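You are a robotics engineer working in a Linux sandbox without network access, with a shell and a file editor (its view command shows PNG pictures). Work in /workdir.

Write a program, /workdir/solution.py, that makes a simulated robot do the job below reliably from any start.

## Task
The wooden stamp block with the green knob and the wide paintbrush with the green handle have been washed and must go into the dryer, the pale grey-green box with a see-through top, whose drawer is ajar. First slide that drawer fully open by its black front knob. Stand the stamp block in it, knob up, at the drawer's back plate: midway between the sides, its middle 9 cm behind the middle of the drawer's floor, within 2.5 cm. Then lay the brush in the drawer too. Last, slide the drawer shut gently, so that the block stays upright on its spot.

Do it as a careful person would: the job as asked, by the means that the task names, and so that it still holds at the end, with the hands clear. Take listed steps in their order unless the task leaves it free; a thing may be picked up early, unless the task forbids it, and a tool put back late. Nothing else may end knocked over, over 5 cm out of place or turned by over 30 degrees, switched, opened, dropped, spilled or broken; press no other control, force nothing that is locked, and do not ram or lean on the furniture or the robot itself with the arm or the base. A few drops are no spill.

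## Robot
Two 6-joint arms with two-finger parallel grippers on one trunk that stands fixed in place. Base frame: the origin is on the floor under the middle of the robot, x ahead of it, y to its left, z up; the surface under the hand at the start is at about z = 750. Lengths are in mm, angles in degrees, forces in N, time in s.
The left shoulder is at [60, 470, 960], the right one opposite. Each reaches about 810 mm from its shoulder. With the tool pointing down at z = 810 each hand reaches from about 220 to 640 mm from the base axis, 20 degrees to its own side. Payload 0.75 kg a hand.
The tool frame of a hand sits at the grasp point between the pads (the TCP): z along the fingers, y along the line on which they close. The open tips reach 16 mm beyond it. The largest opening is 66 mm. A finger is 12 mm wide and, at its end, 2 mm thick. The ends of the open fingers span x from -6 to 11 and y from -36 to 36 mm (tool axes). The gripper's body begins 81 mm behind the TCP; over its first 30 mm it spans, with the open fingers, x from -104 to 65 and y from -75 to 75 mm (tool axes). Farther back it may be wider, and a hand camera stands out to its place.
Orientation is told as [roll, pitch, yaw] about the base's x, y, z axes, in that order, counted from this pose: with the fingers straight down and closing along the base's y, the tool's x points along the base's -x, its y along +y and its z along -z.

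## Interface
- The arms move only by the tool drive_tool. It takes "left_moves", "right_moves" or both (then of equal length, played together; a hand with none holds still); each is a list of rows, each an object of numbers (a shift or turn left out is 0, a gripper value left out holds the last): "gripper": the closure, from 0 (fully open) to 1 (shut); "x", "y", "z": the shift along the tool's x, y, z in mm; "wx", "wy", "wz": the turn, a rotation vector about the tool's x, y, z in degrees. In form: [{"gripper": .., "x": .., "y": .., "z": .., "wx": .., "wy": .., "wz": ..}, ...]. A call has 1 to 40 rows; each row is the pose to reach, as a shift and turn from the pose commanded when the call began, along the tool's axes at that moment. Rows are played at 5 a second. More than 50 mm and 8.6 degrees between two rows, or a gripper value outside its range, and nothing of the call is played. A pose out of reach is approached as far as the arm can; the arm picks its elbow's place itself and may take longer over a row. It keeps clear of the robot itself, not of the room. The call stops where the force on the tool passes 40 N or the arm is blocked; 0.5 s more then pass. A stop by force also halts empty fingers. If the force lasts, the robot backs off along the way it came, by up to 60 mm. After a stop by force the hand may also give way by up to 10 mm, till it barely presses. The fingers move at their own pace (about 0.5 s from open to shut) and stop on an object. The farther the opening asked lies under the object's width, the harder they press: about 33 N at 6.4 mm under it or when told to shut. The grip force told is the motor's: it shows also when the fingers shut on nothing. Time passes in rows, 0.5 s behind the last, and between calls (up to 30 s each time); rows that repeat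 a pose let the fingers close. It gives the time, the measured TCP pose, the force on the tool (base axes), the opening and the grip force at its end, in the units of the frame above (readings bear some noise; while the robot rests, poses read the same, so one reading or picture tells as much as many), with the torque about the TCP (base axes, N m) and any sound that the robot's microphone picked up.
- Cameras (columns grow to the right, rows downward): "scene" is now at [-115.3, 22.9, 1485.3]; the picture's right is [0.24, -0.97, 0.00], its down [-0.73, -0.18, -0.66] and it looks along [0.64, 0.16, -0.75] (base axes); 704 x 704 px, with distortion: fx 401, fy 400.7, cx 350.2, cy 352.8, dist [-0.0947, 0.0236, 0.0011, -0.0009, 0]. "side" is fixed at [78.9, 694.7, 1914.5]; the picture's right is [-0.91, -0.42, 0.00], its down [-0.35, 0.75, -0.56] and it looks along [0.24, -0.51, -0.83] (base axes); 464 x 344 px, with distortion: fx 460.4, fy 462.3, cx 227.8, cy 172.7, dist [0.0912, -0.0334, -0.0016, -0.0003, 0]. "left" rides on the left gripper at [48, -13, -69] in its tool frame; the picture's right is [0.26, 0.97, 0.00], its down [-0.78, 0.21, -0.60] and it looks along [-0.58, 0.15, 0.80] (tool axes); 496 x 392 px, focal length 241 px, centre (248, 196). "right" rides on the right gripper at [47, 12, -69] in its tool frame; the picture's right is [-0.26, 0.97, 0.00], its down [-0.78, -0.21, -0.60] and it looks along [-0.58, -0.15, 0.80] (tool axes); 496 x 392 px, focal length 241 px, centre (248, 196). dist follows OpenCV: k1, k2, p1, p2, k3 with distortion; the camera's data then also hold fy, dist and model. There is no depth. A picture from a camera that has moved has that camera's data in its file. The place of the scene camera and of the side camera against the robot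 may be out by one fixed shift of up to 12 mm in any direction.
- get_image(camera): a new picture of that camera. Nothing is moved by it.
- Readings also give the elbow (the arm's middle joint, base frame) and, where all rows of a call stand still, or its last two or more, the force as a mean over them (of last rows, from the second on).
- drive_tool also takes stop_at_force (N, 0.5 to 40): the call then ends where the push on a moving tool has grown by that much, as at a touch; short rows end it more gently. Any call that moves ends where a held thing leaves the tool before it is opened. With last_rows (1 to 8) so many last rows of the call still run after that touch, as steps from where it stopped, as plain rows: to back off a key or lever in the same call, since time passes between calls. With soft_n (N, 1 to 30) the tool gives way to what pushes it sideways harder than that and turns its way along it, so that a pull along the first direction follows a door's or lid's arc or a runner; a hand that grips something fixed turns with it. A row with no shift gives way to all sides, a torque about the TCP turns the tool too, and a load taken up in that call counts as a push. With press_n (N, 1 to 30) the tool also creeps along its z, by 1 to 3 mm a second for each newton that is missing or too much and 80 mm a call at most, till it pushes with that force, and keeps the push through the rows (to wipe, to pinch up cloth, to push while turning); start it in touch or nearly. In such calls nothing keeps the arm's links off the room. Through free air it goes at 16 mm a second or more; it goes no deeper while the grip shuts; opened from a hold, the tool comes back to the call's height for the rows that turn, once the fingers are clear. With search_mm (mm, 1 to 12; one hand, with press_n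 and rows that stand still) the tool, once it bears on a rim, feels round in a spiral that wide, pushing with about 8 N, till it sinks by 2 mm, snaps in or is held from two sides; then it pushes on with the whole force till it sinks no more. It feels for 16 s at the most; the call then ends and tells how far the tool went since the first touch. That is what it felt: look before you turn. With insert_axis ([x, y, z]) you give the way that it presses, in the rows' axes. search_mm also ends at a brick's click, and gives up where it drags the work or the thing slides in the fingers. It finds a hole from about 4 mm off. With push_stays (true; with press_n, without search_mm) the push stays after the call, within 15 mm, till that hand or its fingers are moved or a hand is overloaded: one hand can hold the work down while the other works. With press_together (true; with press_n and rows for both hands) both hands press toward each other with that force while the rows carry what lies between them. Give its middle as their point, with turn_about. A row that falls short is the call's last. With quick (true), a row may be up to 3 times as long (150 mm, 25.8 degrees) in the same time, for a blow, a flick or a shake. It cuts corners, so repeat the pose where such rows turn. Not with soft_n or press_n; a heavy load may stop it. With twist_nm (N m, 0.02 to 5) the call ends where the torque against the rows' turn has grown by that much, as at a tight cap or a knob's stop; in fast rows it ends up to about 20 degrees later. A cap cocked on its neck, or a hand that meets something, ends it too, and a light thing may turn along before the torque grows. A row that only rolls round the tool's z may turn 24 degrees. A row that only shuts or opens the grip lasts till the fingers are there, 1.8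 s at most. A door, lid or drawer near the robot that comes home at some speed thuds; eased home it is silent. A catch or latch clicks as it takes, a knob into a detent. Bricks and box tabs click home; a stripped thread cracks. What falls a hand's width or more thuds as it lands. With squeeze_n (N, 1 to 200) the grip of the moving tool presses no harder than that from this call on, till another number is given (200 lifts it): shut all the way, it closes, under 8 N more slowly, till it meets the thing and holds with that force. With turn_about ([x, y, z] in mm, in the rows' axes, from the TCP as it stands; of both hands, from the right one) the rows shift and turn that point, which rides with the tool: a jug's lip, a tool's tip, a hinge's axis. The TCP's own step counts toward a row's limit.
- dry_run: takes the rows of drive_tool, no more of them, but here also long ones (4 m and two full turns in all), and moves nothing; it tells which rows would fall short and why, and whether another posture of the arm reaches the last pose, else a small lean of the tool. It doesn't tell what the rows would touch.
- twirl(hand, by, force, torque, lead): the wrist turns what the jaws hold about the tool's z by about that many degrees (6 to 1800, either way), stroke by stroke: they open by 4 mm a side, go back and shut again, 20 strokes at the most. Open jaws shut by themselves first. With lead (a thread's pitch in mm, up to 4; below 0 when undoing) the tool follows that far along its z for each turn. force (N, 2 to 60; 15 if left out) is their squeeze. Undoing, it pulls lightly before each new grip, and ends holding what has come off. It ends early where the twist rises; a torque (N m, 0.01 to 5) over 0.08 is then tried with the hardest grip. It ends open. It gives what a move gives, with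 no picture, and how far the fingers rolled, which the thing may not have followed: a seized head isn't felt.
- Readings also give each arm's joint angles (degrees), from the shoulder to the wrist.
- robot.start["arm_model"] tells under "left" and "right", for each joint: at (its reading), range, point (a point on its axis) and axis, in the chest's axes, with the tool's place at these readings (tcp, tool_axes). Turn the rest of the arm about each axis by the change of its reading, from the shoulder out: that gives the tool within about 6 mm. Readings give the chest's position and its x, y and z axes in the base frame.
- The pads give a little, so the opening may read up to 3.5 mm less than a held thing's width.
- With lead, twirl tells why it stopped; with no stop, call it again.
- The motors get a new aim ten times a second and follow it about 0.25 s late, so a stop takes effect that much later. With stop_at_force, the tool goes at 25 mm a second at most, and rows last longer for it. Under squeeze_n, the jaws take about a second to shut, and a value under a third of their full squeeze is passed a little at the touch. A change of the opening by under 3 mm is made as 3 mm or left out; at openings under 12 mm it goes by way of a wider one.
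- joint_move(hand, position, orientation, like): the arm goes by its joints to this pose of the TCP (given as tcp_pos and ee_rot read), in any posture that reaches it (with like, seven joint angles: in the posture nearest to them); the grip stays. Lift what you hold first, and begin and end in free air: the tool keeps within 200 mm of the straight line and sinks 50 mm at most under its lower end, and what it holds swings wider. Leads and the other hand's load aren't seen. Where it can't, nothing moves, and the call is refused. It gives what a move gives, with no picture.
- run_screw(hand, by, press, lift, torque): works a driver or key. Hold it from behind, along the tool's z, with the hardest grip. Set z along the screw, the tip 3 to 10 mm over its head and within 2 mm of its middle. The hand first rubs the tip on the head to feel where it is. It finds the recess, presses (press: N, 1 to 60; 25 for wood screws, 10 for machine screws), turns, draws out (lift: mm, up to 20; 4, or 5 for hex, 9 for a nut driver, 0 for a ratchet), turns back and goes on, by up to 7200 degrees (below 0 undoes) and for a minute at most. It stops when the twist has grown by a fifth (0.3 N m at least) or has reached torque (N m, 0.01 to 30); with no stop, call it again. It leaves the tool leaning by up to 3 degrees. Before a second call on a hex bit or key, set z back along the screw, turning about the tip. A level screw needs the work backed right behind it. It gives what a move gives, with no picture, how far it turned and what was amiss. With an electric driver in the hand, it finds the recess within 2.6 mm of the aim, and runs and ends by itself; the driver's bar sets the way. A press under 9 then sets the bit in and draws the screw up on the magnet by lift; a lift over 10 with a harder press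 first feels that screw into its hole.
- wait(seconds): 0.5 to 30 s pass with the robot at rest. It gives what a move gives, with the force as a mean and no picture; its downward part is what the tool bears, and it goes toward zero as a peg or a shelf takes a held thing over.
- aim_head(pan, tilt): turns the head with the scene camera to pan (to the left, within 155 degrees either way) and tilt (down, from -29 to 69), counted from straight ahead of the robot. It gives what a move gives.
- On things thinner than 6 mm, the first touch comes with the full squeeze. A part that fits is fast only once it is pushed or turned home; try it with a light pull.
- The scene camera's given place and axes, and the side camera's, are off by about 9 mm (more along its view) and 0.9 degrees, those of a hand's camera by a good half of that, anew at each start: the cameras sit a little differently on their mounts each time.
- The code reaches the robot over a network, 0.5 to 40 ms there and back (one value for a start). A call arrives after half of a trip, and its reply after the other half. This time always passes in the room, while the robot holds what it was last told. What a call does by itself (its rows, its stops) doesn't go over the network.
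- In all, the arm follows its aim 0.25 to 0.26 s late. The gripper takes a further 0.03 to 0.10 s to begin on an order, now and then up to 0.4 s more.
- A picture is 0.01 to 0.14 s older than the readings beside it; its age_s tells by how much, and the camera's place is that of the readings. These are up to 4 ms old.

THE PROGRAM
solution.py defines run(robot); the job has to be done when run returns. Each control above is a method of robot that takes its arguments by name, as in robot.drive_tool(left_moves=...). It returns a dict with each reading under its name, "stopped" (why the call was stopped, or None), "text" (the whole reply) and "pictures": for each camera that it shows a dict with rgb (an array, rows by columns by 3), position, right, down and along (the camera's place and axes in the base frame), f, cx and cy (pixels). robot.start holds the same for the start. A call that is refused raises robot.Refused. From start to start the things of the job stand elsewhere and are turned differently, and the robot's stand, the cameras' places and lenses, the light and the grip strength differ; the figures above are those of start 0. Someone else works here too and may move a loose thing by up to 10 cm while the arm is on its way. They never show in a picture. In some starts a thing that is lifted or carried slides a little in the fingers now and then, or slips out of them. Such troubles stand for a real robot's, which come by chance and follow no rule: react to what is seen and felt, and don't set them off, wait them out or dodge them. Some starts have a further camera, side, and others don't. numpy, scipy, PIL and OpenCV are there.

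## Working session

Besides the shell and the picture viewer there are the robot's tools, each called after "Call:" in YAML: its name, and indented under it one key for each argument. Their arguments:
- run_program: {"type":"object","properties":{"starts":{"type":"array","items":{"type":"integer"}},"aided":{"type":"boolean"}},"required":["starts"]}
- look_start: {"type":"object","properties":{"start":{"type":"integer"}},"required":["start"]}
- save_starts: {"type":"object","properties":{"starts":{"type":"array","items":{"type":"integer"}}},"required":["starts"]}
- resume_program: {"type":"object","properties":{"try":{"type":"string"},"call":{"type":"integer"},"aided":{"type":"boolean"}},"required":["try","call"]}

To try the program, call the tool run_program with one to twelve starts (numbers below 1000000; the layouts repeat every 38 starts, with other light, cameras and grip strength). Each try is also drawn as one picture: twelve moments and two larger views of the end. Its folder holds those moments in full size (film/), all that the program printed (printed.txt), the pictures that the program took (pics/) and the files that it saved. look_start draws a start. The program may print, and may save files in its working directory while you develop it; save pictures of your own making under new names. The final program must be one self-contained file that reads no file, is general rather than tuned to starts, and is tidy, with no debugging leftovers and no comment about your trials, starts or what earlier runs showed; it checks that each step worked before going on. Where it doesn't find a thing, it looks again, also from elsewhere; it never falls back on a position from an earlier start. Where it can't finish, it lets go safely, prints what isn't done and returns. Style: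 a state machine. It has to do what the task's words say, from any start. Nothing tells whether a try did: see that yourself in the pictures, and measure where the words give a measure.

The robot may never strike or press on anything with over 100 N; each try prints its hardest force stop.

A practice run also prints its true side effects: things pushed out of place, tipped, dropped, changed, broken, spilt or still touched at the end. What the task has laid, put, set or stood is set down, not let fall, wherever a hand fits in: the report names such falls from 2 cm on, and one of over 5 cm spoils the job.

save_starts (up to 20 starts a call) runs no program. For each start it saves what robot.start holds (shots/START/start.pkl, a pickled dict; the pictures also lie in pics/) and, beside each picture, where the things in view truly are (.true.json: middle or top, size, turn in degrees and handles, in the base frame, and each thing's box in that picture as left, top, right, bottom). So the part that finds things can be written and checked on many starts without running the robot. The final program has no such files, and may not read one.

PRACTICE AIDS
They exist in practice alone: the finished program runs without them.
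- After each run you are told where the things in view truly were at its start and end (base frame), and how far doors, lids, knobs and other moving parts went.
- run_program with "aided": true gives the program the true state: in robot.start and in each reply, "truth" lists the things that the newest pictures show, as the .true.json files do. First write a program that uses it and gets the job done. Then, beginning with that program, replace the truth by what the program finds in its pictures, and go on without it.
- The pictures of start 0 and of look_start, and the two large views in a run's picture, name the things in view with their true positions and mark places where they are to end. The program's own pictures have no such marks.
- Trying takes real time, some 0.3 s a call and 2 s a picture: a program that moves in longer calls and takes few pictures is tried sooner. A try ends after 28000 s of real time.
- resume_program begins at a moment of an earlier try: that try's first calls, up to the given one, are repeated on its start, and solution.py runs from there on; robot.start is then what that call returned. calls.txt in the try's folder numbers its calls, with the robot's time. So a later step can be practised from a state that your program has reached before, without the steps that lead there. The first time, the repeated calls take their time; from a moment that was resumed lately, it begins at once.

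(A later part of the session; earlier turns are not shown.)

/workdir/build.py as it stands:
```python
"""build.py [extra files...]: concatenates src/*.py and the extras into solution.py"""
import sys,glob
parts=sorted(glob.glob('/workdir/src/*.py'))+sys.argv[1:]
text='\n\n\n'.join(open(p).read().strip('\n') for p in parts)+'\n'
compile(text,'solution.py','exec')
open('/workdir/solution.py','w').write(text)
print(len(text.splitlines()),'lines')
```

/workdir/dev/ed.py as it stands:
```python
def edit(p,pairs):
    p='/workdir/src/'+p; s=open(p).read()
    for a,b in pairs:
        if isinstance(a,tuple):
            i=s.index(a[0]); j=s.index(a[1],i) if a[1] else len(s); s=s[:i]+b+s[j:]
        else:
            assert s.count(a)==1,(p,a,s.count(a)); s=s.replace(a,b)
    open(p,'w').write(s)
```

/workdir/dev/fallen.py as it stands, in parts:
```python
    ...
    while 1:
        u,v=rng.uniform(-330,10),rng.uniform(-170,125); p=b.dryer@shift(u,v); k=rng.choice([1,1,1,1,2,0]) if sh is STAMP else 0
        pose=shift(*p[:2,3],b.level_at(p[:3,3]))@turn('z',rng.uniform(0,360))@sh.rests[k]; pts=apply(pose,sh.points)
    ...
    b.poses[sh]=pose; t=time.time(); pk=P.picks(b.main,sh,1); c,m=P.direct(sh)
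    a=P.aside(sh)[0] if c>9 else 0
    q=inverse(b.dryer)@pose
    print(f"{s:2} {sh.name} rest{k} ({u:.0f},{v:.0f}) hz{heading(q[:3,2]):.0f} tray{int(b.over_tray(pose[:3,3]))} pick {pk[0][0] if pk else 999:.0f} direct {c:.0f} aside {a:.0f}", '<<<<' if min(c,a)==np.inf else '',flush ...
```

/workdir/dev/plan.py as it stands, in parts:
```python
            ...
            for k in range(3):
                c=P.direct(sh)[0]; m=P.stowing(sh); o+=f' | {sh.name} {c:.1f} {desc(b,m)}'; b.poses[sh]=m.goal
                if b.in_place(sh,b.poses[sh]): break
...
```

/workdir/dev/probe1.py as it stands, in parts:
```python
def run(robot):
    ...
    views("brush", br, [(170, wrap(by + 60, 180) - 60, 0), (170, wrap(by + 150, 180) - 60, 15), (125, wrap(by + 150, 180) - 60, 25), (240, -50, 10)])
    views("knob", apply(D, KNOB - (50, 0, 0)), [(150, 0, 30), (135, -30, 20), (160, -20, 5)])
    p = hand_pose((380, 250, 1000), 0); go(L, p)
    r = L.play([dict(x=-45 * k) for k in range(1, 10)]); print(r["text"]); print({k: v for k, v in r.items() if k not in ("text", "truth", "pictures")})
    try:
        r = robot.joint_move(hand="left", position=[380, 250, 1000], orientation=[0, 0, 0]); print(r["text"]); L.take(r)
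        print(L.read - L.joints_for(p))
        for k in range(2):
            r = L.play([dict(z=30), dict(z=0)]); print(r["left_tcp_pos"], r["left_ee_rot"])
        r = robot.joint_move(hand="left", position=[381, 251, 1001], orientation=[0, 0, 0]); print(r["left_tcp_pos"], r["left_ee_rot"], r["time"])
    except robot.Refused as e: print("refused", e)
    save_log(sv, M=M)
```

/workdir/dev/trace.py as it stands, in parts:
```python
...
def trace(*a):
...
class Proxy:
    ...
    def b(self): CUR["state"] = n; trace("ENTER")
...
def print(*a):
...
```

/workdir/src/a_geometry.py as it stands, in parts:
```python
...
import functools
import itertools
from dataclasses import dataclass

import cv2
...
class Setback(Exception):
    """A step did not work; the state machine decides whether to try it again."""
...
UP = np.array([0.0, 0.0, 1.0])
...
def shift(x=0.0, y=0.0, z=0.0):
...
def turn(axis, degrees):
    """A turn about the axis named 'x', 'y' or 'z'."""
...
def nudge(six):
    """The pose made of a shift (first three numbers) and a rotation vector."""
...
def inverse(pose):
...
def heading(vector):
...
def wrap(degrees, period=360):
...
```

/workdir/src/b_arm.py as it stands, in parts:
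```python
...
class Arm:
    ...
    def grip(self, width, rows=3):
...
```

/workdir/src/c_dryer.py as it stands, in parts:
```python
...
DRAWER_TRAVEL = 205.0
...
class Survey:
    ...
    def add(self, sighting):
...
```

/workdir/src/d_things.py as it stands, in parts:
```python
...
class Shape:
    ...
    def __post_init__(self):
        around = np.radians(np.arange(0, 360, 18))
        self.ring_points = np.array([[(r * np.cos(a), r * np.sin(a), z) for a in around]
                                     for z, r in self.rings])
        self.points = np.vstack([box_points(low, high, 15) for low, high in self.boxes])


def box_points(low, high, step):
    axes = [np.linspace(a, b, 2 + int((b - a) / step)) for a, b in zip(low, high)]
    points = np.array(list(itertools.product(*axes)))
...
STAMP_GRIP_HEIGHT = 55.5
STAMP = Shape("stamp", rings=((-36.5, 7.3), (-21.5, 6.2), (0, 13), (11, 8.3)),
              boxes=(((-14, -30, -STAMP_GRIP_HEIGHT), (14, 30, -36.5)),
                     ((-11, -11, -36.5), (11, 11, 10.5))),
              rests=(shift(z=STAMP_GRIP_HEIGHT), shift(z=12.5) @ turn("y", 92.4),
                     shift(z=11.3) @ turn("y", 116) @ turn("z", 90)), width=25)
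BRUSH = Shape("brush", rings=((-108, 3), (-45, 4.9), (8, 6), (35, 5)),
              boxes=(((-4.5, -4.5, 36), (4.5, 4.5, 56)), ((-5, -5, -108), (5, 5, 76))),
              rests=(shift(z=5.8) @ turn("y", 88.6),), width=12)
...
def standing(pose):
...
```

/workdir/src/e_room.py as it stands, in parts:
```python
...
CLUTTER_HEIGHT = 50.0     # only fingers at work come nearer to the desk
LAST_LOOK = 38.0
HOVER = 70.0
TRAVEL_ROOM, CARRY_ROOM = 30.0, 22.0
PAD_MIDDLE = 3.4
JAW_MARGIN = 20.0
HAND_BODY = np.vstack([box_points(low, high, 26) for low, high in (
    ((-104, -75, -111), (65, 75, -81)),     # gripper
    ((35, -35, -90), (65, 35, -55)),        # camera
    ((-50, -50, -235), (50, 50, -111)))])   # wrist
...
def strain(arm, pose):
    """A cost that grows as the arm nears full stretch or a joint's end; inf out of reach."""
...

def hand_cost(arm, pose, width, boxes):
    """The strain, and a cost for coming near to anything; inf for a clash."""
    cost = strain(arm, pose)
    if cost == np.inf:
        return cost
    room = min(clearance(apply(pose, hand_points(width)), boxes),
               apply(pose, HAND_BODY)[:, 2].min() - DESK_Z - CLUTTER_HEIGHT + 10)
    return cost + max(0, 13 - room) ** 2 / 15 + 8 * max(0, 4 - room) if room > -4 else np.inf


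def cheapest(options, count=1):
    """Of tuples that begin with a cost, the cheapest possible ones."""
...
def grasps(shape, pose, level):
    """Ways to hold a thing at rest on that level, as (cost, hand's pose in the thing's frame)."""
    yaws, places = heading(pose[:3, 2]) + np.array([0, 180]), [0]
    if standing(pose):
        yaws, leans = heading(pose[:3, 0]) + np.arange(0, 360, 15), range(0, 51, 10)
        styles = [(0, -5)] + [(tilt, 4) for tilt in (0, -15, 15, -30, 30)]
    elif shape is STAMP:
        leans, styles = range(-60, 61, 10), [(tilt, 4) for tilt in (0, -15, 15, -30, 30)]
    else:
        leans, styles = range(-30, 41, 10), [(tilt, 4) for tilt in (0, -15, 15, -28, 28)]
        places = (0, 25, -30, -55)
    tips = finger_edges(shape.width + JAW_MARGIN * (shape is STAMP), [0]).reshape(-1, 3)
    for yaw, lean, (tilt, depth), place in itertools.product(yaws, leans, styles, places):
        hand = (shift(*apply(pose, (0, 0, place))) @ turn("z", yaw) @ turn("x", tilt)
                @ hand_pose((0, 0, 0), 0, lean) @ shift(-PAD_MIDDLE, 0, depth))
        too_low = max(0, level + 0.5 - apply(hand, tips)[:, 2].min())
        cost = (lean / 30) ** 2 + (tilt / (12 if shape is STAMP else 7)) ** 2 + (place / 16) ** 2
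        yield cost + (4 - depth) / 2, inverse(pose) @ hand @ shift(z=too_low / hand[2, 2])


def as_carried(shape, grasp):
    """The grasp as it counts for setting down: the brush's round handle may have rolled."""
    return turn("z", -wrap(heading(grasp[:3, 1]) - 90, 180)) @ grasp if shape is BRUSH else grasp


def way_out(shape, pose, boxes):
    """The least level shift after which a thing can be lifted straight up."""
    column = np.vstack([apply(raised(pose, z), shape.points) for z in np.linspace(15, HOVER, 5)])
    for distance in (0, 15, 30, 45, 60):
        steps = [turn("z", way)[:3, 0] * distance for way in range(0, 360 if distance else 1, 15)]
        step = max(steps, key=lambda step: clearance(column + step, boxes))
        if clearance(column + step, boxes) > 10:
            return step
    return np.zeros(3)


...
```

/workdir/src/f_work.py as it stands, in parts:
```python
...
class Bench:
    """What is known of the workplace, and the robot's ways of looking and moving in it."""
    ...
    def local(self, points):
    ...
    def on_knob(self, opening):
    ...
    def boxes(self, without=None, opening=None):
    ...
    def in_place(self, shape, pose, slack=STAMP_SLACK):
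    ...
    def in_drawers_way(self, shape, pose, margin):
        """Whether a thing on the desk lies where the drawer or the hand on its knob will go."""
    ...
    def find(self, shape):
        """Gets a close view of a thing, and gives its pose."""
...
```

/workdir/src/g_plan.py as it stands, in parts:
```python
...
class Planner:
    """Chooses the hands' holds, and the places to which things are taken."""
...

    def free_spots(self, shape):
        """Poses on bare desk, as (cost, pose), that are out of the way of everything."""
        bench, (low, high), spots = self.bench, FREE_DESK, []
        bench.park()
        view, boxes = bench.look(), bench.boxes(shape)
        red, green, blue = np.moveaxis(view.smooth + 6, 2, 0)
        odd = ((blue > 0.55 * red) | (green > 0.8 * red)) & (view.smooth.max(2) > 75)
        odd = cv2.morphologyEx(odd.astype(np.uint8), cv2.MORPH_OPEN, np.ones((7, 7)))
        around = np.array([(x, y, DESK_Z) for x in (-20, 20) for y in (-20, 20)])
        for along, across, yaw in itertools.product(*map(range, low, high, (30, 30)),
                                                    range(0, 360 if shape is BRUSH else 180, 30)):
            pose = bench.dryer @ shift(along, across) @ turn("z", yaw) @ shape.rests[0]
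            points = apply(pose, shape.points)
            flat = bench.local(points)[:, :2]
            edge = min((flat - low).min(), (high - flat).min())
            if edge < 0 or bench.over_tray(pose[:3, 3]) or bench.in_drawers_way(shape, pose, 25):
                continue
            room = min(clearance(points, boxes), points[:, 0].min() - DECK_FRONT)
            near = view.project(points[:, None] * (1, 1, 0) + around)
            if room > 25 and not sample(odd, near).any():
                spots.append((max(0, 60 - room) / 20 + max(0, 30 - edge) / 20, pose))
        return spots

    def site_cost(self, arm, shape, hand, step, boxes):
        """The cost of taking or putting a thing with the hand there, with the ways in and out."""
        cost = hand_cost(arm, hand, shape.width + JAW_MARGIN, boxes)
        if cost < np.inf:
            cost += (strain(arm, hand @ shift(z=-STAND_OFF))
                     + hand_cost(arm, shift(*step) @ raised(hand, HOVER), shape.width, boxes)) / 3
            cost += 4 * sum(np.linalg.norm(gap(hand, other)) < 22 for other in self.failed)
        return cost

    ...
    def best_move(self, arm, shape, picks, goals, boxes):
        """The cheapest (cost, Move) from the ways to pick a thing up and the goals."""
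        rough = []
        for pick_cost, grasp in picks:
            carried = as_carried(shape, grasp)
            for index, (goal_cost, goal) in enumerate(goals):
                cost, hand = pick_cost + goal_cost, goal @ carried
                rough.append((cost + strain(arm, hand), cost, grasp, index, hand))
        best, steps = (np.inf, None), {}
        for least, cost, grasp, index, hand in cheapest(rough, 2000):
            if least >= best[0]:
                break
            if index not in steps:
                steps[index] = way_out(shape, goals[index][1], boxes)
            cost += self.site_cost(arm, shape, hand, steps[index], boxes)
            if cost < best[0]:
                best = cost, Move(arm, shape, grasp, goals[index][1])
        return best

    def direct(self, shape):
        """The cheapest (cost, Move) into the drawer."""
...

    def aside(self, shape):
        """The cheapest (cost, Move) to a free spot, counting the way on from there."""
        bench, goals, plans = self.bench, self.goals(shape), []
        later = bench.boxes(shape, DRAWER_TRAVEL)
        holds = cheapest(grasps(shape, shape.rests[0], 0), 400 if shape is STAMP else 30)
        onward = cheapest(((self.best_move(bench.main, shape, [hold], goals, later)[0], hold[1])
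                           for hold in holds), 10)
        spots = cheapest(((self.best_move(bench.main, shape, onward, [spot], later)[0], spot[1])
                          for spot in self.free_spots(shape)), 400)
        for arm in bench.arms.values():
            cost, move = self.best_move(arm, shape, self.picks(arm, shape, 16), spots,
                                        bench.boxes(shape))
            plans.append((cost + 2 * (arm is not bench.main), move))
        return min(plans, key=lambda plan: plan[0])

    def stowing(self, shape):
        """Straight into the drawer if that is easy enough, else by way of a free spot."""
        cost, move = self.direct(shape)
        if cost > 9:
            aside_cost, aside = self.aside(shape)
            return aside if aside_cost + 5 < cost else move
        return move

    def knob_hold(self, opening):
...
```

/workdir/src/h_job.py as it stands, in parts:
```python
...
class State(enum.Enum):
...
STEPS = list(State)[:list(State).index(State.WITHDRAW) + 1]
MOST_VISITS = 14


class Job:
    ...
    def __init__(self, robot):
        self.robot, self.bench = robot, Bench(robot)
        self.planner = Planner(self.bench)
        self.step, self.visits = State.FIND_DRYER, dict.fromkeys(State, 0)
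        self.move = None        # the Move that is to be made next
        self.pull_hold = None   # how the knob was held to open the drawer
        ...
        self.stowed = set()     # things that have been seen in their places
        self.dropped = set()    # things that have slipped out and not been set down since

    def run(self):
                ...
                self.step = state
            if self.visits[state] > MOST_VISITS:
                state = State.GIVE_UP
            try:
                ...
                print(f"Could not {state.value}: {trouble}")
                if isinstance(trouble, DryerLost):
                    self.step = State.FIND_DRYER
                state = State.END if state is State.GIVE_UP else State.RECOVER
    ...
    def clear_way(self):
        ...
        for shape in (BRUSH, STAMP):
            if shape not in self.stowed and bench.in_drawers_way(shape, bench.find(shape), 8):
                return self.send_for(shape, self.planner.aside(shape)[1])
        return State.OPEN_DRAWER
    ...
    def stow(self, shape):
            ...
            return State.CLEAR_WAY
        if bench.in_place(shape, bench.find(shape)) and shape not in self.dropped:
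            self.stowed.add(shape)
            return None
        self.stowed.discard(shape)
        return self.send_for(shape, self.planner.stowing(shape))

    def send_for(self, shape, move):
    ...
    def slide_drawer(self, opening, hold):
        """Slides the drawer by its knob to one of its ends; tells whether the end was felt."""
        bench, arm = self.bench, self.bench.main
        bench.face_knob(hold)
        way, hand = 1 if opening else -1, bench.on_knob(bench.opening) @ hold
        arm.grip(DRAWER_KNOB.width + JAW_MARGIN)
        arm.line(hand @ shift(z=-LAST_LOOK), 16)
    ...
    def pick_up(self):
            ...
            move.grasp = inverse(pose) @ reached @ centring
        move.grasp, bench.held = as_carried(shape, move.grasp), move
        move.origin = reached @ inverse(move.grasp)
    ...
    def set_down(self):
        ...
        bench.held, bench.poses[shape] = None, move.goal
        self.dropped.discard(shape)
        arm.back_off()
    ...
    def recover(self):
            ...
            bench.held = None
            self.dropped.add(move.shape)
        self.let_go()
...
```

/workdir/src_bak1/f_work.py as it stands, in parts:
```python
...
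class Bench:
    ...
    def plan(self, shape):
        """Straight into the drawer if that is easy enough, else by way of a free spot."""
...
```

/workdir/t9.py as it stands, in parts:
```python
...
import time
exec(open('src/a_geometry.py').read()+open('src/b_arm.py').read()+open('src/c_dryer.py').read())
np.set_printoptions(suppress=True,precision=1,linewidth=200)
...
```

View /workdir/v/a.png

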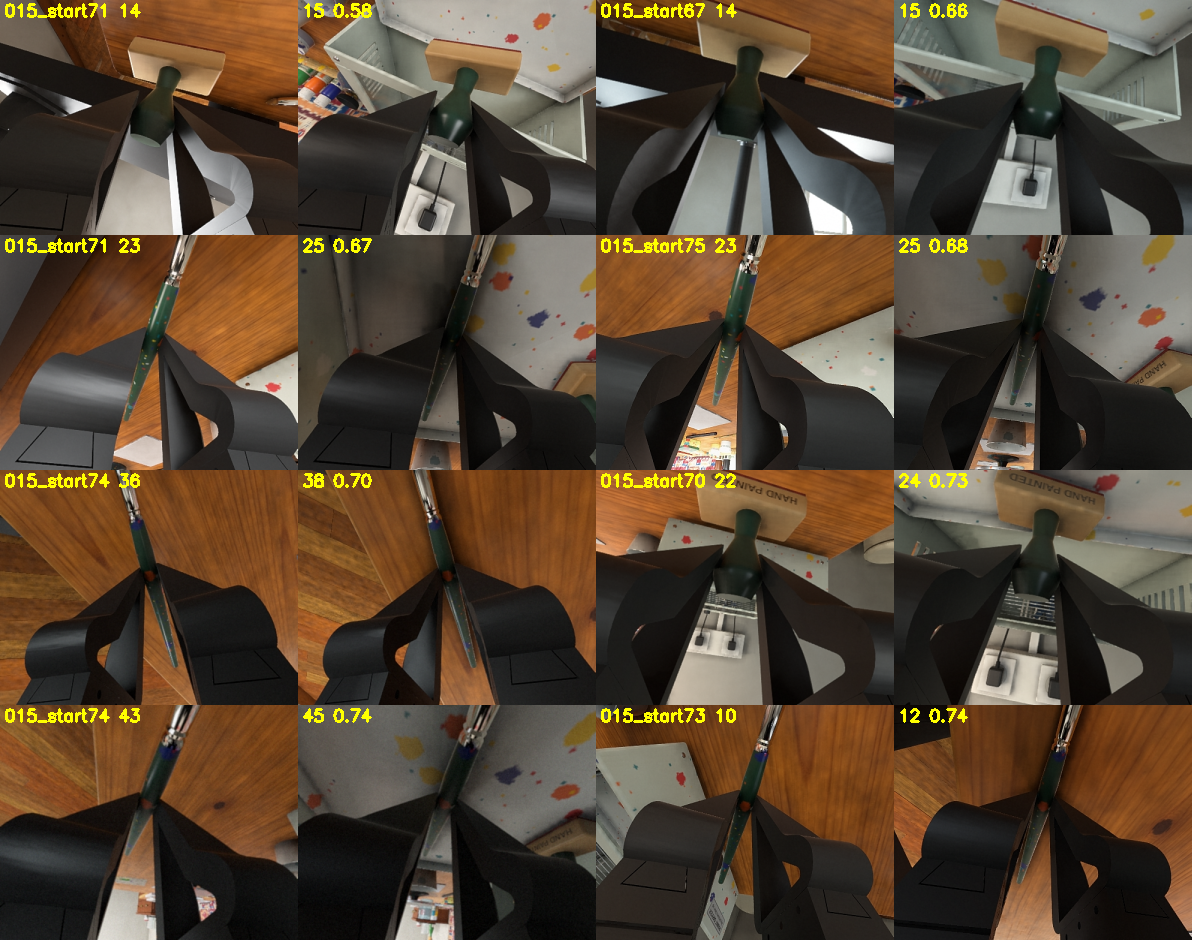

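```bash
cd /workdir && rm -rf src_bak2 && cp -r src src_bak2 && cd dev && python3 - <<'E'
from ed import edit
edit('e_room.py',[
("leans, styles = range(-60, 61, 10), [(tilt, 4) for tilt in (0, -15, 15, -30, 30)]",
 "leans, styles = range(-35, 36, 5), [(tilt, 4) for tilt in (0, -15, 15, -30, 30)]"),
(("def as_carried(","def way_out("),'''def as_carried(shape, grasp, goal):
    """The grasp as it counts for setting down; None if it does not serve.

    The brush's round handle may have rolled. A fallen stamp is put on an edge of its block,
    so nearly upright that it tips onto its face when let go.
    """
    if shape is BRUSH:
        return turn("z", -wrap(heading(grasp[:3, 1]) - 90, 180)) @ grasp
    fingers = grasp[:3, 2]
    side = np.abs(fingers[:2]).argmax()
    tip = np.degrees(np.arctan2(abs(fingers[side]), -fingers[2])) - MOST_LEAN
    if tip <= 0 or not standing(goal):
        return grasp
    way = np.sign(fingers[side]) * np.eye(3)[side]
    edge = shift(*way * STAMP.boxes[0][1] - UP * STAMP_GRIP_HEIGHT)
    tipped = edge @ nudge([0, 0, 0, *np.cross(UP, way) * tip]) @ inverse(edge) @ grasp
    return tipped if tip < MOST_TIP[side] else None


'''),
("JAW_MARGIN = 20.0\n","JAW_MARGIN = 20.0\nMOST_LEAN = 53.0          # of a hand that stands the stamp\nMOST_TIP = 22.0, 40.0     # from which the stamp rights itself, over a long and a short edge\n")])
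edit('g_plan.py',[
("    def free_spots(self, shape):\n","    def free_spots(self, shape, rest):\n"),
("range(0, 360 if shape is BRUSH else 180, 30)","range(0, 180 if standing(rest) else 360, 30)"),
("""turn("z", yaw) @ shape.rests[0]
            points""","""turn("z", yaw) @ rest
            points"""),
("""            carried = as_carried(shape, grasp)
            for index, (goal_cost, goal) in enumerate(goals):
""","""            carried = as_carried(shape, grasp, goals[0][1]) if goals else None
            for index, (goal_cost, goal) in enumerate(goals if carried is not None else []):
"""),
(("    def aside(self, shape):","    def stowing("),'''    def aside(self, shape):
        """The cheapest (cost, Move) to a free spot, counting the way on from there.

        A fallen stamp may be stood there, or be laid there so that it is easier to stand.
        """
        bench, goals, plans = self.bench, self.goals(shape), []
        later, pose = bench.boxes(shape, DRAWER_TRAVEL), bench.poses[shape]
        lies = max(range(len(shape.rests)), key=lambda i: np.abs(shape.rests[i][2, :3] @ pose[2, :3]))
        for rest in (shape.rests[index] for index in {0, lies}):
            holds = cheapest(grasps(shape, rest, 0), 400 if shape is STAMP else 30)
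            onward = cheapest(((self.best_move(bench.main, shape, [hold], goals, later)[0], hold[1])
                               for hold in holds), 10 if rest is shape.rests[0] else 40)
            spots = cheapest(((self.best_move(bench.main, shape, onward, [spot], later)[0], spot[1])
                              for spot in self.free_spots(shape, rest)), 400)
            for arm in bench.arms.values():
                picks = self.picks(arm, shape, 16 if rest is shape.rests[lies] else 300)
                cost, move = self.best_move(arm, shape, picks, spots, bench.boxes(shape))
                plans.append((cost + 2 * (arm is not bench.main), move))
        return min(plans, key=lambda plan: plan[0])

''')])
edit('h_job.py',[("as_carried(shape, move.grasp), move","as_carried(shape, move.grasp, move.goal), move")])
E
python3 - <<'E'
import re
s=open('fallen.py').read()
s=s.replace("a=P.aside(sh)[0] if c>9 else 0","a,am=P.aside(sh) if c>9 else (0,None)").replace("aside {a:.0f}\"","aside {a:.0f} {am and ('S' if standing(am.goal) else 'L')+am.arm.side[0]} {time.time()-t:.0f}s\"").replace("[1,1,1,1,2,0]","[1,1,1,2]")
open('fallen.py','w').write(s)
E
(timeout 550 python3 fallen.py 1 25 > /tmp/f1.txt &  timeout 550 python3 fallen.py 2 25 > /tmp/f2.txt; wait); cat /tmp/f1.txt /tmp/f2.txt | cut -c1-90
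```

```text
17 stamp rest1 (-261,-93) hz101 tray0 pick 2 direct 67 aside 61 Sl 15s 
28 stamp rest1 (-66,11) hz-30 tray1 pick 0 direct inf aside 67 Ll 30s 
16 stamp rest1 (-112,82) hz94 tray1 pick 0 direct 10 aside 12 Sl 22s 
22 stamp rest1 (-44,-20) hz-89 tray1 pick 7 direct inf aside 74 Ll 19s 
19 stamp rest1 (-280,72) hz-77 tray0 pick 2 direct 74 aside 61 Sl 21s 
25 stamp rest1 (-265,67) hz29 tray0 pick 2 direct 93 aside 68 Ll 21s 
 7 stamp rest2 (-85,76) hz77 tray1 pick 2 direct inf aside 10 Sl 14s 
10 stamp rest2 (-113,67) hz54 tray1 pick 0 direct inf aside 64 Sl 28s 
36 stamp rest2 (-166,94) hz167 tray1 pick 5 direct inf aside 65 Sl 24s 
16 stamp rest1 (-322,29) hz-62 tray0 pick 0 direct 94 aside 64 Sl 24s 
34 stamp rest1 (-29,25) hz-83 tray1 pick 7 direct inf aside 79 Ll 16s 
 9 stamp rest1 (-258,75) hz-63 tray0 pick 3 direct 113 aside 70 Ll 9s 
 2 stamp rest2 (-274,-59) hz-111 tray0 pick 2 direct inf aside 57 Sr 9s 
12 stamp rest1 (-269,-53) hz49 tray0 pick 6 direct 104 aside 74 Sl 53s 
 0 stamp rest1 (-83,23) hz155 tray1 pick 0 direct 52 aside 66 Ll 28s 
33 stamp rest2 (-115,69) hz123 tray1 pick 0 direct 123 aside 15 Sl 11s 
36 stamp rest1 (-263,124) hz43 tray0 pick 2 direct 98 aside 65 Sl 30s 
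 5 stamp rest1 (-305,-94) hz-85 tray0 pick 0 direct 71 aside 16 Sr 22s 
 6 stamp rest1 (-286,-59) hz152 tray0 pick 4 direct inf aside 70 Ll 30s 
18 stamp rest1 (-293,-110) hz102 tray0 pick 2 direct 83 aside 16 Sl 21s 
 6 stamp rest1 (-67,63) hz-145 tray1 pick 0 direct 28 aside 32 Sl 29s 
28 stamp rest1 (-18,33) hz28 tray1 pick 5 direct inf aside 104 Ll 24s 
19 stamp rest1 (-63,-83) hz-83 tray1 pick 6 direct inf aside 79 Ll 16s 
30 stamp rest1 (-279,115) hz145 tray0 pick 2 direct 69 aside 61 Sl 13s 
27 stamp rest2 (-266,-54) hz-102 tray0 pick 999 direct inf aside inf None 4s <<<<
31 stamp rest1 (-229,70) hz33 tray0 pick 67 direct 104 aside 89 Sl 28s 
12 stamp rest1 (-183,27) hz107 tray1 pick 12 direct 143 aside 88 Ll 53s 
 8 stamp rest1 (-266,-68) hz-39 tray0 pick 2 direct 102 aside 69 Ll 33s 
19 stamp rest2 (-66,-76) hz170 tray1 pick 3 direct 92 aside 76 Sl 15s 
35 stamp rest1 (-29,31) hz-54 tray1 pick 6 direct inf aside 109 Ll 16s 
22 stamp rest2 (-48,-23) hz-111 tray1 pick 6 direct 97 aside inf None 13s 
24 stamp rest1 (-317,37) hz-37 tray0 pick 0 direct 96 aside 66 Ll 22s 
17 stamp rest2 (-70,-50) hz71 tray1 pick 12 direct inf aside inf None 11s <<<<
37 stamp rest1 (-268,8) hz41 tray0 pick 2 direct 92 aside 68 Ll 29s 
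 3 stamp rest1 (-75,-1) hz-138 tray1 pick 2 direct 76 aside 67 Ll 27s 
 7 stamp rest1 (-63,-166) hz107 tray0 pick 999 direct inf aside 81 Lr 20s 
18 stamp rest2 (-328,-126) hz159 tray0 pick 0 direct inf aside inf None 17s <<<<
 7 stamp rest1 (-227,11) hz-33 tray0 pick 32 direct 126 aside 106 Sl 22s 
10 stamp rest1 (-68,-151) hz67 tray0 pick 96 direct inf aside 227 Lr 32s 
 3 stamp rest2 (-301,-95) hz-137 tray0 pick 0 direct inf aside inf None 22s <<<<
 1 stamp rest1 (-144,64) hz-9 tray1 pick 3 direct 116 aside 69 Ll 30s 
15 stamp rest1 (-140,41) hz69 tray1 pick 1 direct 14 aside 13 Sl 24s 
18 stamp rest1 (-232,-139) hz1 tray0 pick 3 direct inf aside 70 Ll 23s 
 0 stamp rest1 (-130,15) hz-111 tray1 pick 0 direct 77 aside 66 Ll 29s 
11 stamp rest2 (-248,-125) hz141 tray0 pick 4 direct inf aside inf None 28s <<<<
14 stamp rest1 (-230,22) hz-17 tray0 pick 10 direct 103 aside 84 Ll 18s 
 0 stamp rest1 (-154,30) hz178 tray1 pick 0 direct 74 aside 66 Ll 27s 
```

```bash
cd /workdir/dev && python3 - <<'E'
from ed import edit
edit('e_room.py',[
("def hand_cost(arm, pose, width, boxes):","def hand_cost(arm, pose, width, boxes, headroom=CLUTTER_HEIGHT - 10):"),
("DESK_Z - CLUTTER_HEIGHT + 10)","DESK_Z - headroom)"),
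("MOST_TIP = 22.0, 40.0 ","MOST_TIP = 20.0, 36.0 "),("MOST_LEAN = 53.0","MOST_LEAN = 55.0")])
edit('g_plan.py',[
("""        cost = hand_cost(arm, hand, shape.width + JAW_MARGIN, boxes)
""","""        fallen = shape is STAMP and not standing(self.bench.poses[shape])
        cost = hand_cost(arm, hand, shape.width + JAW_MARGIN, boxes, CLUTTER_HEIGHT - 10 - 23 * fallen)
""")])
E
(timeout 570 python3 fallen.py 1 25 > /tmp/f1.txt &  timeout 570 python3 fallen.py 2 25 > /tmp/f2.txt; wait); cat /tmp/f1.txt /tmp/f2.txt | cut -c1-90
```

```text
17 stamp rest1 (-261,-93) hz101 tray0 pick 2 direct 11 aside 7 Ll 15s 
28 stamp rest1 (-66,11) hz-30 tray1 pick 0 direct inf aside 5 Ll 24s 
16 stamp rest1 (-112,82) hz94 tray1 pick 0 direct 4 aside 0 None 0s 
22 stamp rest1 (-44,-20) hz-89 tray1 pick 7 direct inf aside 11 Ll 14s 
19 stamp rest1 (-280,72) hz-77 tray0 pick 2 direct 56 aside 6 Ll 22s 
25 stamp rest1 (-265,67) hz29 tray0 pick 1 direct 66 aside 5 Ll 22s 
 7 stamp rest2 (-85,76) hz77 tray1 pick 2 direct inf aside 7 Sl 15s 
10 stamp rest2 (-113,67) hz54 tray1 pick 0 direct 79 aside 10 Sl 28s 
36 stamp rest2 (-166,94) hz167 tray1 pick 5 direct inf aside 64 Sl 23s 
16 stamp rest1 (-322,29) hz-62 tray0 pick 0 direct 24 aside 5 Ll 17s 
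34 stamp rest1 (-29,25) hz-83 tray1 pick 7 direct inf aside 13 Ll 10s 
 9 stamp rest1 (-258,75) hz-63 tray0 pick 3 direct 75 aside 8 Ll 9s 
 2 stamp rest2 (-274,-59) hz-111 tray0 pick 2 direct 92 aside 12 Sl 8s 
12 stamp rest1 (-269,-53) hz49 tray0 pick 3 direct 71 aside 8 Ll 45s 
 0 stamp rest1 (-83,23) hz155 tray1 pick 0 direct 6 aside 0 None 0s 
33 stamp rest2 (-115,69) hz123 tray1 pick 0 direct 86 aside 11 Sl 15s 
36 stamp rest1 (-263,124) hz43 tray0 pick 1 direct 57 aside 6 Ll 24s 
 5 stamp rest1 (-305,-94) hz-85 tray0 pick 0 direct 20 aside 5 Ll 17s 
 6 stamp rest1 (-286,-59) hz152 tray0 pick 4 direct 61 aside 9 Ll 37s 
18 stamp rest1 (-293,-110) hz102 tray0 pick 2 direct 12 aside 6 Ll 21s 
 6 stamp rest1 (-67,63) hz-145 tray1 pick 0 direct 5 aside 0 None 0s 
28 stamp rest1 (-18,33) hz28 tray1 pick 3 direct inf aside 15 Ll 36s 
19 stamp rest1 (-63,-83) hz-83 tray1 pick 3 direct inf aside 9 Ll 20s 
30 stamp rest1 (-279,115) hz145 tray0 pick 2 direct 10 aside 7 Ll 13s 
27 stamp rest2 (-266,-54) hz-102 tray0 pick 75 direct inf aside 83 Lr 5s 
31 stamp rest1 (-229,70) hz33 tray0 pick 47 direct 77 aside 53 Ll 28s 
12 stamp rest1 (-183,27) hz107 tray1 pick 11 direct 79 aside 16 Ll 42s 
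 8 stamp rest1 (-266,-68) hz-39 tray0 pick 2 direct 67 aside 10 Ll 36s 
19 stamp rest2 (-66,-76) hz170 tray1 pick 3 direct 67 aside 9 Sl 14s 
35 stamp rest1 (-29,31) hz-54 tray1 pick 4 direct inf aside 10 Ll 12s 
22 stamp rest2 (-48,-23) hz-111 tray1 pick 6 direct 73 aside 33 Sl 14s 
24 stamp rest1 (-317,37) hz-37 tray0 pick 0 direct 15 aside 5 Ll 16s 
17 stamp rest2 (-70,-50) hz71 tray1 pick 10 direct inf aside 25 Sl 8s 
37 stamp rest1 (-268,8) hz41 tray0 pick 1 direct 63 aside 5 Ll 21s 
 3 stamp rest1 (-75,-1) hz-138 tray1 pick 2 direct 46 aside 6 Ll 24s 
 7 stamp rest1 (-63,-166) hz107 tray0 pick 60 direct 67 aside 15 Lr 23s 
18 stamp rest2 (-328,-126) hz159 tray0 pick 0 direct 120 aside 17 Sl 13s 
 7 stamp rest1 (-227,11) hz-33 tray0 pick 12 direct 100 aside 21 Ll 23s 
10 stamp rest1 (-68,-151) hz67 tray0 pick 83 direct inf aside 26 Lr 35s 
 3 stamp rest2 (-301,-95) hz-137 tray0 pick 0 direct 163 aside 6 Sl 23s 
 1 stamp rest1 (-144,64) hz-9 tray1 pick 3 direct 98 aside 8 Ll 30s 
15 stamp rest1 (-140,41) hz69 tray1 pick 1 direct 4 aside 0 None 0s 
18 stamp rest1 (-232,-139) hz1 tray0 pick 1 direct 97 aside 6 Ll 23s 
 0 stamp rest1 (-130,15) hz-111 tray1 pick 0 direct 70 aside 5 Ll 32s 
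11 stamp rest2 (-248,-125) hz141 tray0 pick 4 direct 125 aside 24 Sl 29s 
14 stamp rest1 (-230,22) hz-17 tray0 pick 6 direct 85 aside 10 Ll 19s 
 0 stamp rest1 (-154,30) hz178 tray1 pick 0 direct 72 aside 5 Ll 25s 
21 stamp rest2 (-79,90) hz40 tray1 pick 3 direct inf aside 67 Ll 12s 
10 stamp rest1 (-308,75) hz-13 tray0 pick 0 direct 24 aside 5 Ll 27s 
28 stamp rest1 (-62,45) hz-33 tray1 pick 0 direct inf aside 6 Ll 29s 
```

```bash
cd /workdir && diff -r src_bak2 src | head -120
```

```text
diff -r src_bak2/e_room.py src/e_room.py
11a12,13
> MOST_LEAN = 55.0          # of a hand that stands the stamp
> MOST_TIP = 20.0, 36.0     # from which the stamp rights itself, over a long and a short edge
63c65
< def hand_cost(arm, pose, width, boxes):
---
> def hand_cost(arm, pose, width, boxes, headroom=CLUTTER_HEIGHT - 10):
69c71
<                apply(pose, HAND_BODY)[:, 2].min() - DESK_Z - CLUTTER_HEIGHT + 10)
---
>                apply(pose, HAND_BODY)[:, 2].min() - DESK_Z - headroom)
92c94
<         leans, styles = range(-60, 61, 10), [(tilt, 4) for tilt in (0, -15, 15, -30, 30)]
---
>         leans, styles = range(-35, 36, 5), [(tilt, 4) for tilt in (0, -15, 15, -30, 30)]
105,107c107,123
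< def as_carried(shape, grasp):
<     """The grasp as it counts for setting down: the brush's round handle may have rolled."""
<     return turn("z", -wrap(heading(grasp[:3, 1]) - 90, 180)) @ grasp if shape is BRUSH else grasp
---
> def as_carried(shape, grasp, goal):
>     """The grasp as it counts for setting down; None if it does not serve.
> 
>     The brush's round handle may have rolled. A fallen stamp is put on an edge of its block,
>     so nearly upright that it tips onto its face when let go.
>     """
>     if shape is BRUSH:
>         return turn("z", -wrap(heading(grasp[:3, 1]) - 90, 180)) @ grasp
>     fingers = grasp[:3, 2]
>     side = np.abs(fingers[:2]).argmax()
>     tip = np.degrees(np.arctan2(abs(fingers[side]), -fingers[2])) - MOST_LEAN
>     if tip <= 0 or not standing(goal):
>         return grasp
>     way = np.sign(fingers[side]) * np.eye(3)[side]
>     edge = shift(*way * STAMP.boxes[0][1] - UP * STAMP_GRIP_HEIGHT)
>     tipped = edge @ nudge([0, 0, 0, *np.cross(UP, way) * tip]) @ inverse(edge) @ grasp
>     return tipped if tip < MOST_TIP[side] else None
diff -r src_bak2/g_plan.py src/g_plan.py
31c31
<     def free_spots(self, shape):
---
>     def free_spots(self, shape, rest):
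41,42c41,42
<                                                     range(0, 360 if shape is BRUSH else 180, 30)):
<             pose = bench.dryer @ shift(along, across) @ turn("z", yaw) @ shape.rests[0]
---
>                                                     range(0, 180 if standing(rest) else 360, 30)):
>             pose = bench.dryer @ shift(along, across) @ turn("z", yaw) @ rest
56c56,57
<         cost = hand_cost(arm, hand, shape.width + JAW_MARGIN, boxes)
---
>         fallen = shape is STAMP and not standing(self.bench.poses[shape])
>         cost = hand_cost(arm, hand, shape.width + JAW_MARGIN, boxes, CLUTTER_HEIGHT - 10 - 23 * fallen)
74,75c75,76
<             carried = as_carried(shape, grasp)
<             for index, (goal_cost, goal) in enumerate(goals):
---
>             carried = as_carried(shape, grasp, goals[0][1]) if goals else None
>             for index, (goal_cost, goal) in enumerate(goals if carried is not None else []):
96c97,100
<         """The cheapest (cost, Move) to a free spot, counting the way on from there."""
---
>         """The cheapest (cost, Move) to a free spot, counting the way on from there.
> 
>         A fallen stamp may be stood there, or be laid there so that it is easier to stand.
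>         """
98,107c102,113
<         later = bench.boxes(shape, DRAWER_TRAVEL)
<         holds = cheapest(grasps(shape, shape.rests[0], 0), 400 if shape is STAMP else 30)
<         onward = cheapest(((self.best_move(bench.main, shape, [hold], goals, later)[0], hold[1])
<                            for hold in holds), 10)
<         spots = cheapest(((self.best_move(bench.main, shape, onward, [spot], later)[0], spot[1])
<                           for spot in self.free_spots(shape)), 400)
<         for arm in bench.arms.values():
<             cost, move = self.best_move(arm, shape, self.picks(arm, shape, 16), spots,
<                                         bench.boxes(shape))
<             plans.append((cost + 2 * (arm is not bench.main), move))
---
>         later, pose = bench.boxes(shape, DRAWER_TRAVEL), bench.poses[shape]
>         lies = max(range(len(shape.rests)), key=lambda i: np.abs(shape.rests[i][2, :3] @ pose[2, :3]))
>         for rest in (shape.rests[index] for index in {0, lies}):
>             holds = cheapest(grasps(shape, rest, 0), 400 if shape is STAMP else 30)
>             onward = cheapest(((self.best_move(bench.main, shape, [hold], goals, later)[0], hold[1])
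>                                for hold in holds), 10 if rest is shape.rests[0] else 40)
>             spots = cheapest(((self.best_move(bench.main, shape, onward, [spot], later)[0], spot[1])
>                               for spot in self.free_spots(shape, rest)), 400)
>             for arm in bench.arms.values():
>                 picks = self.picks(arm, shape, 16 if rest is shape.rests[lies] else 300)
>                 cost, move = self.best_move(arm, shape, picks, spots, bench.boxes(shape))
>                 plans.append((cost + 2 * (arm is not bench.main), move))
diff -r src_bak2/h_job.py src/h_job.py
196c196
<         move.grasp, bench.held = as_carried(shape, move.grasp), move
---
>         move.grasp, bench.held = as_carried(shape, move.grasp, move.goal), move
```

```bash
cd /workdir/dev && python3 - <<'E'
from ed import edit
edit('d_things.py',[("""        self.points = np.vstack([box_points(low, high, 15) for low, high in self.boxes])
""","""        self.points = np.vstack([box_points(low, high, 15) for low, high in self.boxes])

    def rest_of(self, pose):
        return max(self.rests, key=lambda rest: abs(rest[2, :3] @ pose[2, :3]))
""")])
edit('e_room.py',[("def hand_cost(arm, pose, width, boxes, headroom=CLUTTER_HEIGHT - 10):","def hand_cost(arm, pose, width, boxes, headroom=HEADROOM):"),
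("LAST_LOOK = 38.0\n","HEADROOM, LOW_HEADROOM = 40.0, 17.0   # under the hand's body; the low one for a fallen stamp\nLAST_LOOK = 38.0\n")])
edit('g_plan.py',[("""        cost = hand_cost(arm, hand, shape.width + JAW_MARGIN, boxes, CLUTTER_HEIGHT - 10 - 23 * fallen)
""","""        cost = hand_cost(arm, hand, shape.width + JAW_MARGIN, boxes,
                         LOW_HEADROOM if fallen else HEADROOM)
"""),
("""        for pick_cost, grasp in picks:
            carried = as_carried(shape, grasp, goals[0][1]) if goals else None
            for index, (goal_cost, goal) in enumerate(goals if carried is not None else []):
                cost, hand = pick_cost + goal_cost, goal @ carried
                rough.append((cost + strain(arm, hand), cost, grasp, index, hand))
""","""        for pick_cost, grasp in picks if goals else []:
            carried = as_carried(shape, grasp, goals[0][1])
            for index, (goal_cost, goal) in enumerate([] if carried is None else goals):
                cost, hand = pick_cost + goal_cost, goal @ carried
                rough.append((cost + strain(arm, hand), cost, grasp, index, hand))
"""),
(("        later, pose = bench.boxes(shape, DRAWER_TRAVEL)","    def stowing("),'''        later, lies = bench.boxes(shape, DRAWER_TRAVEL), shape.rest_of(bench.poses[shape])
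        for rest in shape.rests:
            if rest is not lies and not standing(rest):
                continue
            holds = cheapest(grasps(shape, rest, 0), 400 if shape is STAMP else 30)
            onward = cheapest(((self.best_move(bench.main, shape, [hold], goals, later)[0], hold[1])
                               for hold in holds), 10 if rest is shape.rests[0] else 30)
            spots = cheapest(((self.best_move(bench.main, shape, onward, [spot], later)[0], spot[1])
                              for spot in self.free_spots(shape, rest)), 400)
            for arm in bench.arms.values():
                picks = self.picks(arm, shape, 16 if rest is lies else 300)
                cost, move = self.best_move(arm, shape, picks, spots, bench.boxes(shape))
                plans.append((cost + 2 * (arm is not bench.main), move))
        return min(plans, key=lambda plan: plan[0])

''')])
edit('h_job.py',[
("MOST_VISITS = 14\n","MOST_VISITS, MOST_REPEATS = 20, 5   # of one state, and of one and the same setback\n"),
("""        self.step, self.visits = State.FIND_DRYER, dict.fromkeys(State, 0)
""","""        self.step, self.visits, self.troubles = State.FIND_DRYER, Counter(), Counter()
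"""),
("""        self.dropped = set()    # things that have slipped out and not been set down since
""","""        self.astray = set()     # things that slipped out or lie cramped, till set down anew
"""),
("""            if self.visits[state] > MOST_VISITS:
""","""            if self.visits[state] > MOST_VISITS or MOST_REPEATS in self.troubles.values():
"""),
("""                if isinstance(trouble, DryerLost):
""","""                self.troubles[str(trouble)] += 1
                if isinstance(trouble, DryerLost):
"""),
("""            if shape not in self.stowed and bench.in_drawers_way(shape, bench.find(shape), 8):
""","""            margin = 50 if shape in self.astray else 8
            if shape not in self.stowed and bench.in_drawers_way(shape, bench.find(shape), margin):
"""),
("""        if bench.in_place(shape, bench.find(shape)) and shape not in self.dropped:
            self.stowed.add(shape)
            return None
        self.stowed.discard(shape)
        return self.send_for(shape, self.planner.stowing(shape))
""","""        pose = bench.find(shape)
        if bench.in_place(shape, pose) and shape not in self.astray:
            self.stowed.add(shape)
            return None
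        self.stowed.discard(shape)
        cost, move = self.planner.stowing(shape)
        if cost > CRAMPED and bench.in_drawers_way(shape, pose, 25):
            self.astray.add(shape)
            self.slide_drawer(DRAWER_TRAVEL / 2, self.pull_hold)
            return State.CLEAR_WAY
        return self.send_for(shape, move)
"""),
("""        \"\"\"Slides the drawer by its knob to one of its ends; tells whether the end was felt.\"\"\"
""","""        \"\"\"Slides the drawer by its knob to that opening; tells whether an end was felt.\"\"\"
"""),
("""        way, hand = 1 if opening else -1, bench.on_knob(bench.opening) @ hold
""","""        way, hand = 1 if opening == DRAWER_TRAVEL else -1, bench.on_knob(bench.opening) @ hold
"""),
("self.dropped.discard(shape)","self.astray.discard(shape)"),("self.dropped.add(move.shape)","self.astray.add(move.shape)"),
("MOST_VISITS, MOST_REPEATS = 20, 5   # of one state, and of one and the same setback\n","MOST_VISITS, MOST_REPEATS = 20, 5   # of one state, and of one and the same setback\nCRAMPED = 40.0                      # a move's cost from which the drawer makes room for it\n"),
])
edit('g_plan.py',[("""        cost, move = self.direct(shape)
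        if cost > 9:
            aside_cost, aside = self.aside(shape)
            return aside if aside_cost + 5 < cost else move
        return move
""","""        direct = self.direct(shape)
        if direct[0] > 9:
            aside = self.aside(shape)
            return aside if aside[0] + 5 < direct[0] else direct
        return direct
"""),
("""        \"\"\"Straight into the drawer if that is easy enough, else by way of a free spot.\"\"\"""","""        \"\"\"A (cost, Move): straight into the drawer if that is easy, else to a free spot.\"\"\"""")])
edit('a_geometry.py',[("import itertools\n","import itertools\nfrom collections import Counter\n")])
E
sed -i 's/m=P.stowing(sh);/m=P.stowing(sh)[1];/' plan.py
cat > drop.py <<'E'
_DROP = dict(left={"stamp", "brush"})
_carry0 = Bench.carry


def _drop(b, arm):
    trace("PRINT DROPPING", b.held.shape.name, b.local(arm.pose[:3, 3]))
    _DROP["left"].discard(b.held.shape.name)
    arm.grip(50, 4); arm.grip(0, 4)
    raise Setback("test drop")


def _carry(b, arm, target):
    if b.held and b.held.shape.name in _DROP["left"]:
        rng = np.random.default_rng(int(abs(b.robot.start["left_tcp_pos"][0] * 10 + b.robot.start["right_ft_force"][1] * 1000)) + len(_DROP["left"]))
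        part = rng.choice([0.1, 0.2, 0.3, 0.45, 0.6, 0.75, 1.0])
        f0 = arm.follow
        def cut(path):
            del arm.follow
            f0(path[:max(1, int(len(path) * part))]); _drop(b, arm)
        arm.follow = cut
    _carry0(b, arm, target)


Bench.carry = _carry
E
timeout 500 python3 plan.py 0 3 12 25 27 34 36 | cut -c1-260; cd ..; python3 build.py dev/trace.py dev/drop.py
```

```text
 0 open lean 20 roll 0 | stamp 3.6 l->[-13.   0.] tilt 30/0 hd -0 | brush 0.1 l->[-113.  -16.] tilt 10/-0 hd 90 | shut lean 20 roll -10 4s
 3 open lean 20 roll 0 | stamp 3.6 l->[-13.   0.] tilt 30/0 hd -0 | brush 4.6 l->[-134.   15.] tilt 15/15 hd 75 | shut lean 20 roll -10 3s
12 open lean 20 roll 10 | stamp 83.2 l->[-220. -240.] tilt 20/0 hd 165 | stamp 3.4 l->[-13.   0.] tilt 30/0 hd 0 | brush 0.0 l->[-113.   16.] tilt 0/-0 hd -90 | shut lean 20 roll 10 39s
25 open lean 20 roll -10 | stamp 6.4 l->[-19.   0.] tilt 33/-15 hd 5 | brush inf r->[-340. -150.] tilt 0/-0 hd 90 | brush 0.2 l->[-134.   15.] tilt 10/-0 hd -105 | shut lean 25 roll -10 9s
27 open lean 20 roll -30 | stamp 35.6 l->[-19.   0.] tilt 41/-30 hd 13 | brush 18.0 l->[-142.  -15.] tilt 20/0 hd 75 | shut lean 25 roll -30 5s
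34 open lean 25 roll -10 | stamp 13.3 l->[-19.   0.] tilt 40/0 hd -12 | brush inf r->[-370. -210.] tilt 0/-0 hd 90 | brush 4.8 l->[-113.   16.] tilt 20/0 hd 90 | shut lean 40 roll -10 11s
36 open lean 20 roll 0 | stamp 3.8 l->[-19.   0.] tilt 30/0 hd -3 | brush 8.7 l->[-134.   15.] tilt 20/0 hd -105 | shut lean 20 roll -10 2s
1883 lines
```

```bash
cd /workdir/dev && python3 - <<'E'
from ed import edit
edit('h_job.py',[("CRAMPED = 40.0                      # a move's cost from which the drawer makes room for it\n",""),
("""        cost, move = self.planner.stowing(shape)
        if cost > CRAMPED and bench.in_drawers_way(shape, pose, 25):
""","""        if self.planner.cramped(shape):
"""),
("""            return State.CLEAR_WAY
        return self.send_for(shape, move)
""","""            return State.CLEAR_WAY
        return self.send_for(shape, self.planner.stowing(shape))
"""),
("""        pose = bench.find(shape)
        if bench.in_place(shape, pose) and""","""        if bench.in_place(shape, bench.find(shape)) and""")])
edit('g_plan.py',[("""        direct = self.direct(shape)
        if direct[0] > 9:
            aside = self.aside(shape)
            return aside if aside[0] + 5 < direct[0] else direct
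        return direct
""","""        cost, move = self.direct(shape)
        if cost > 9:
            aside_cost, aside = self.aside(shape)
            return aside if aside_cost + 5 < cost else move
        return move

    def cramped(self, shape):
        \"\"\"Whether a thing on the desk lies too near the open drawer to be picked up.\"\"\"
        return (self.bench.in_drawers_way(shape, self.bench.poses[shape], 25)
                and all(cost > 40 for cost, _ in self.picks(self.bench.main, shape, 1)))
"""),
("""        \"\"\"A (cost, Move): straight into the drawer if that is easy, else to a free spot.\"\"\"""","""        \"\"\"Straight into the drawer if that is easy enough, else by way of a free spot.\"\"\"""")])
E
sed -i 's/m=P.stowing(sh)\[1\];/m=P.stowing(sh);/' plan.py
python3 - <<'E'
from plan import *
for s in range(38):
    b=bench(s); P=Planner(b); way=[sh for sh in (STAMP,BRUSH) if b.in_drawers_way(sh,b.poses[sh],8)]; b.opening=205.
    for sh in (STAMP,BRUSH):
        if sh not in way and b.in_drawers_way(sh,b.poses[sh],25): print(s,sh.name,[round(c) for c,_ in P.picks(b.main,sh,1)],end='; ')
E
cd ..; python3 build.py dev/trace.py dev/drop.py
```

```text
2 stamp [0]; 11 brush [1]; 19 stamp [0]; 34 stamp [0]; 36 stamp [0]; 1885 lines
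```

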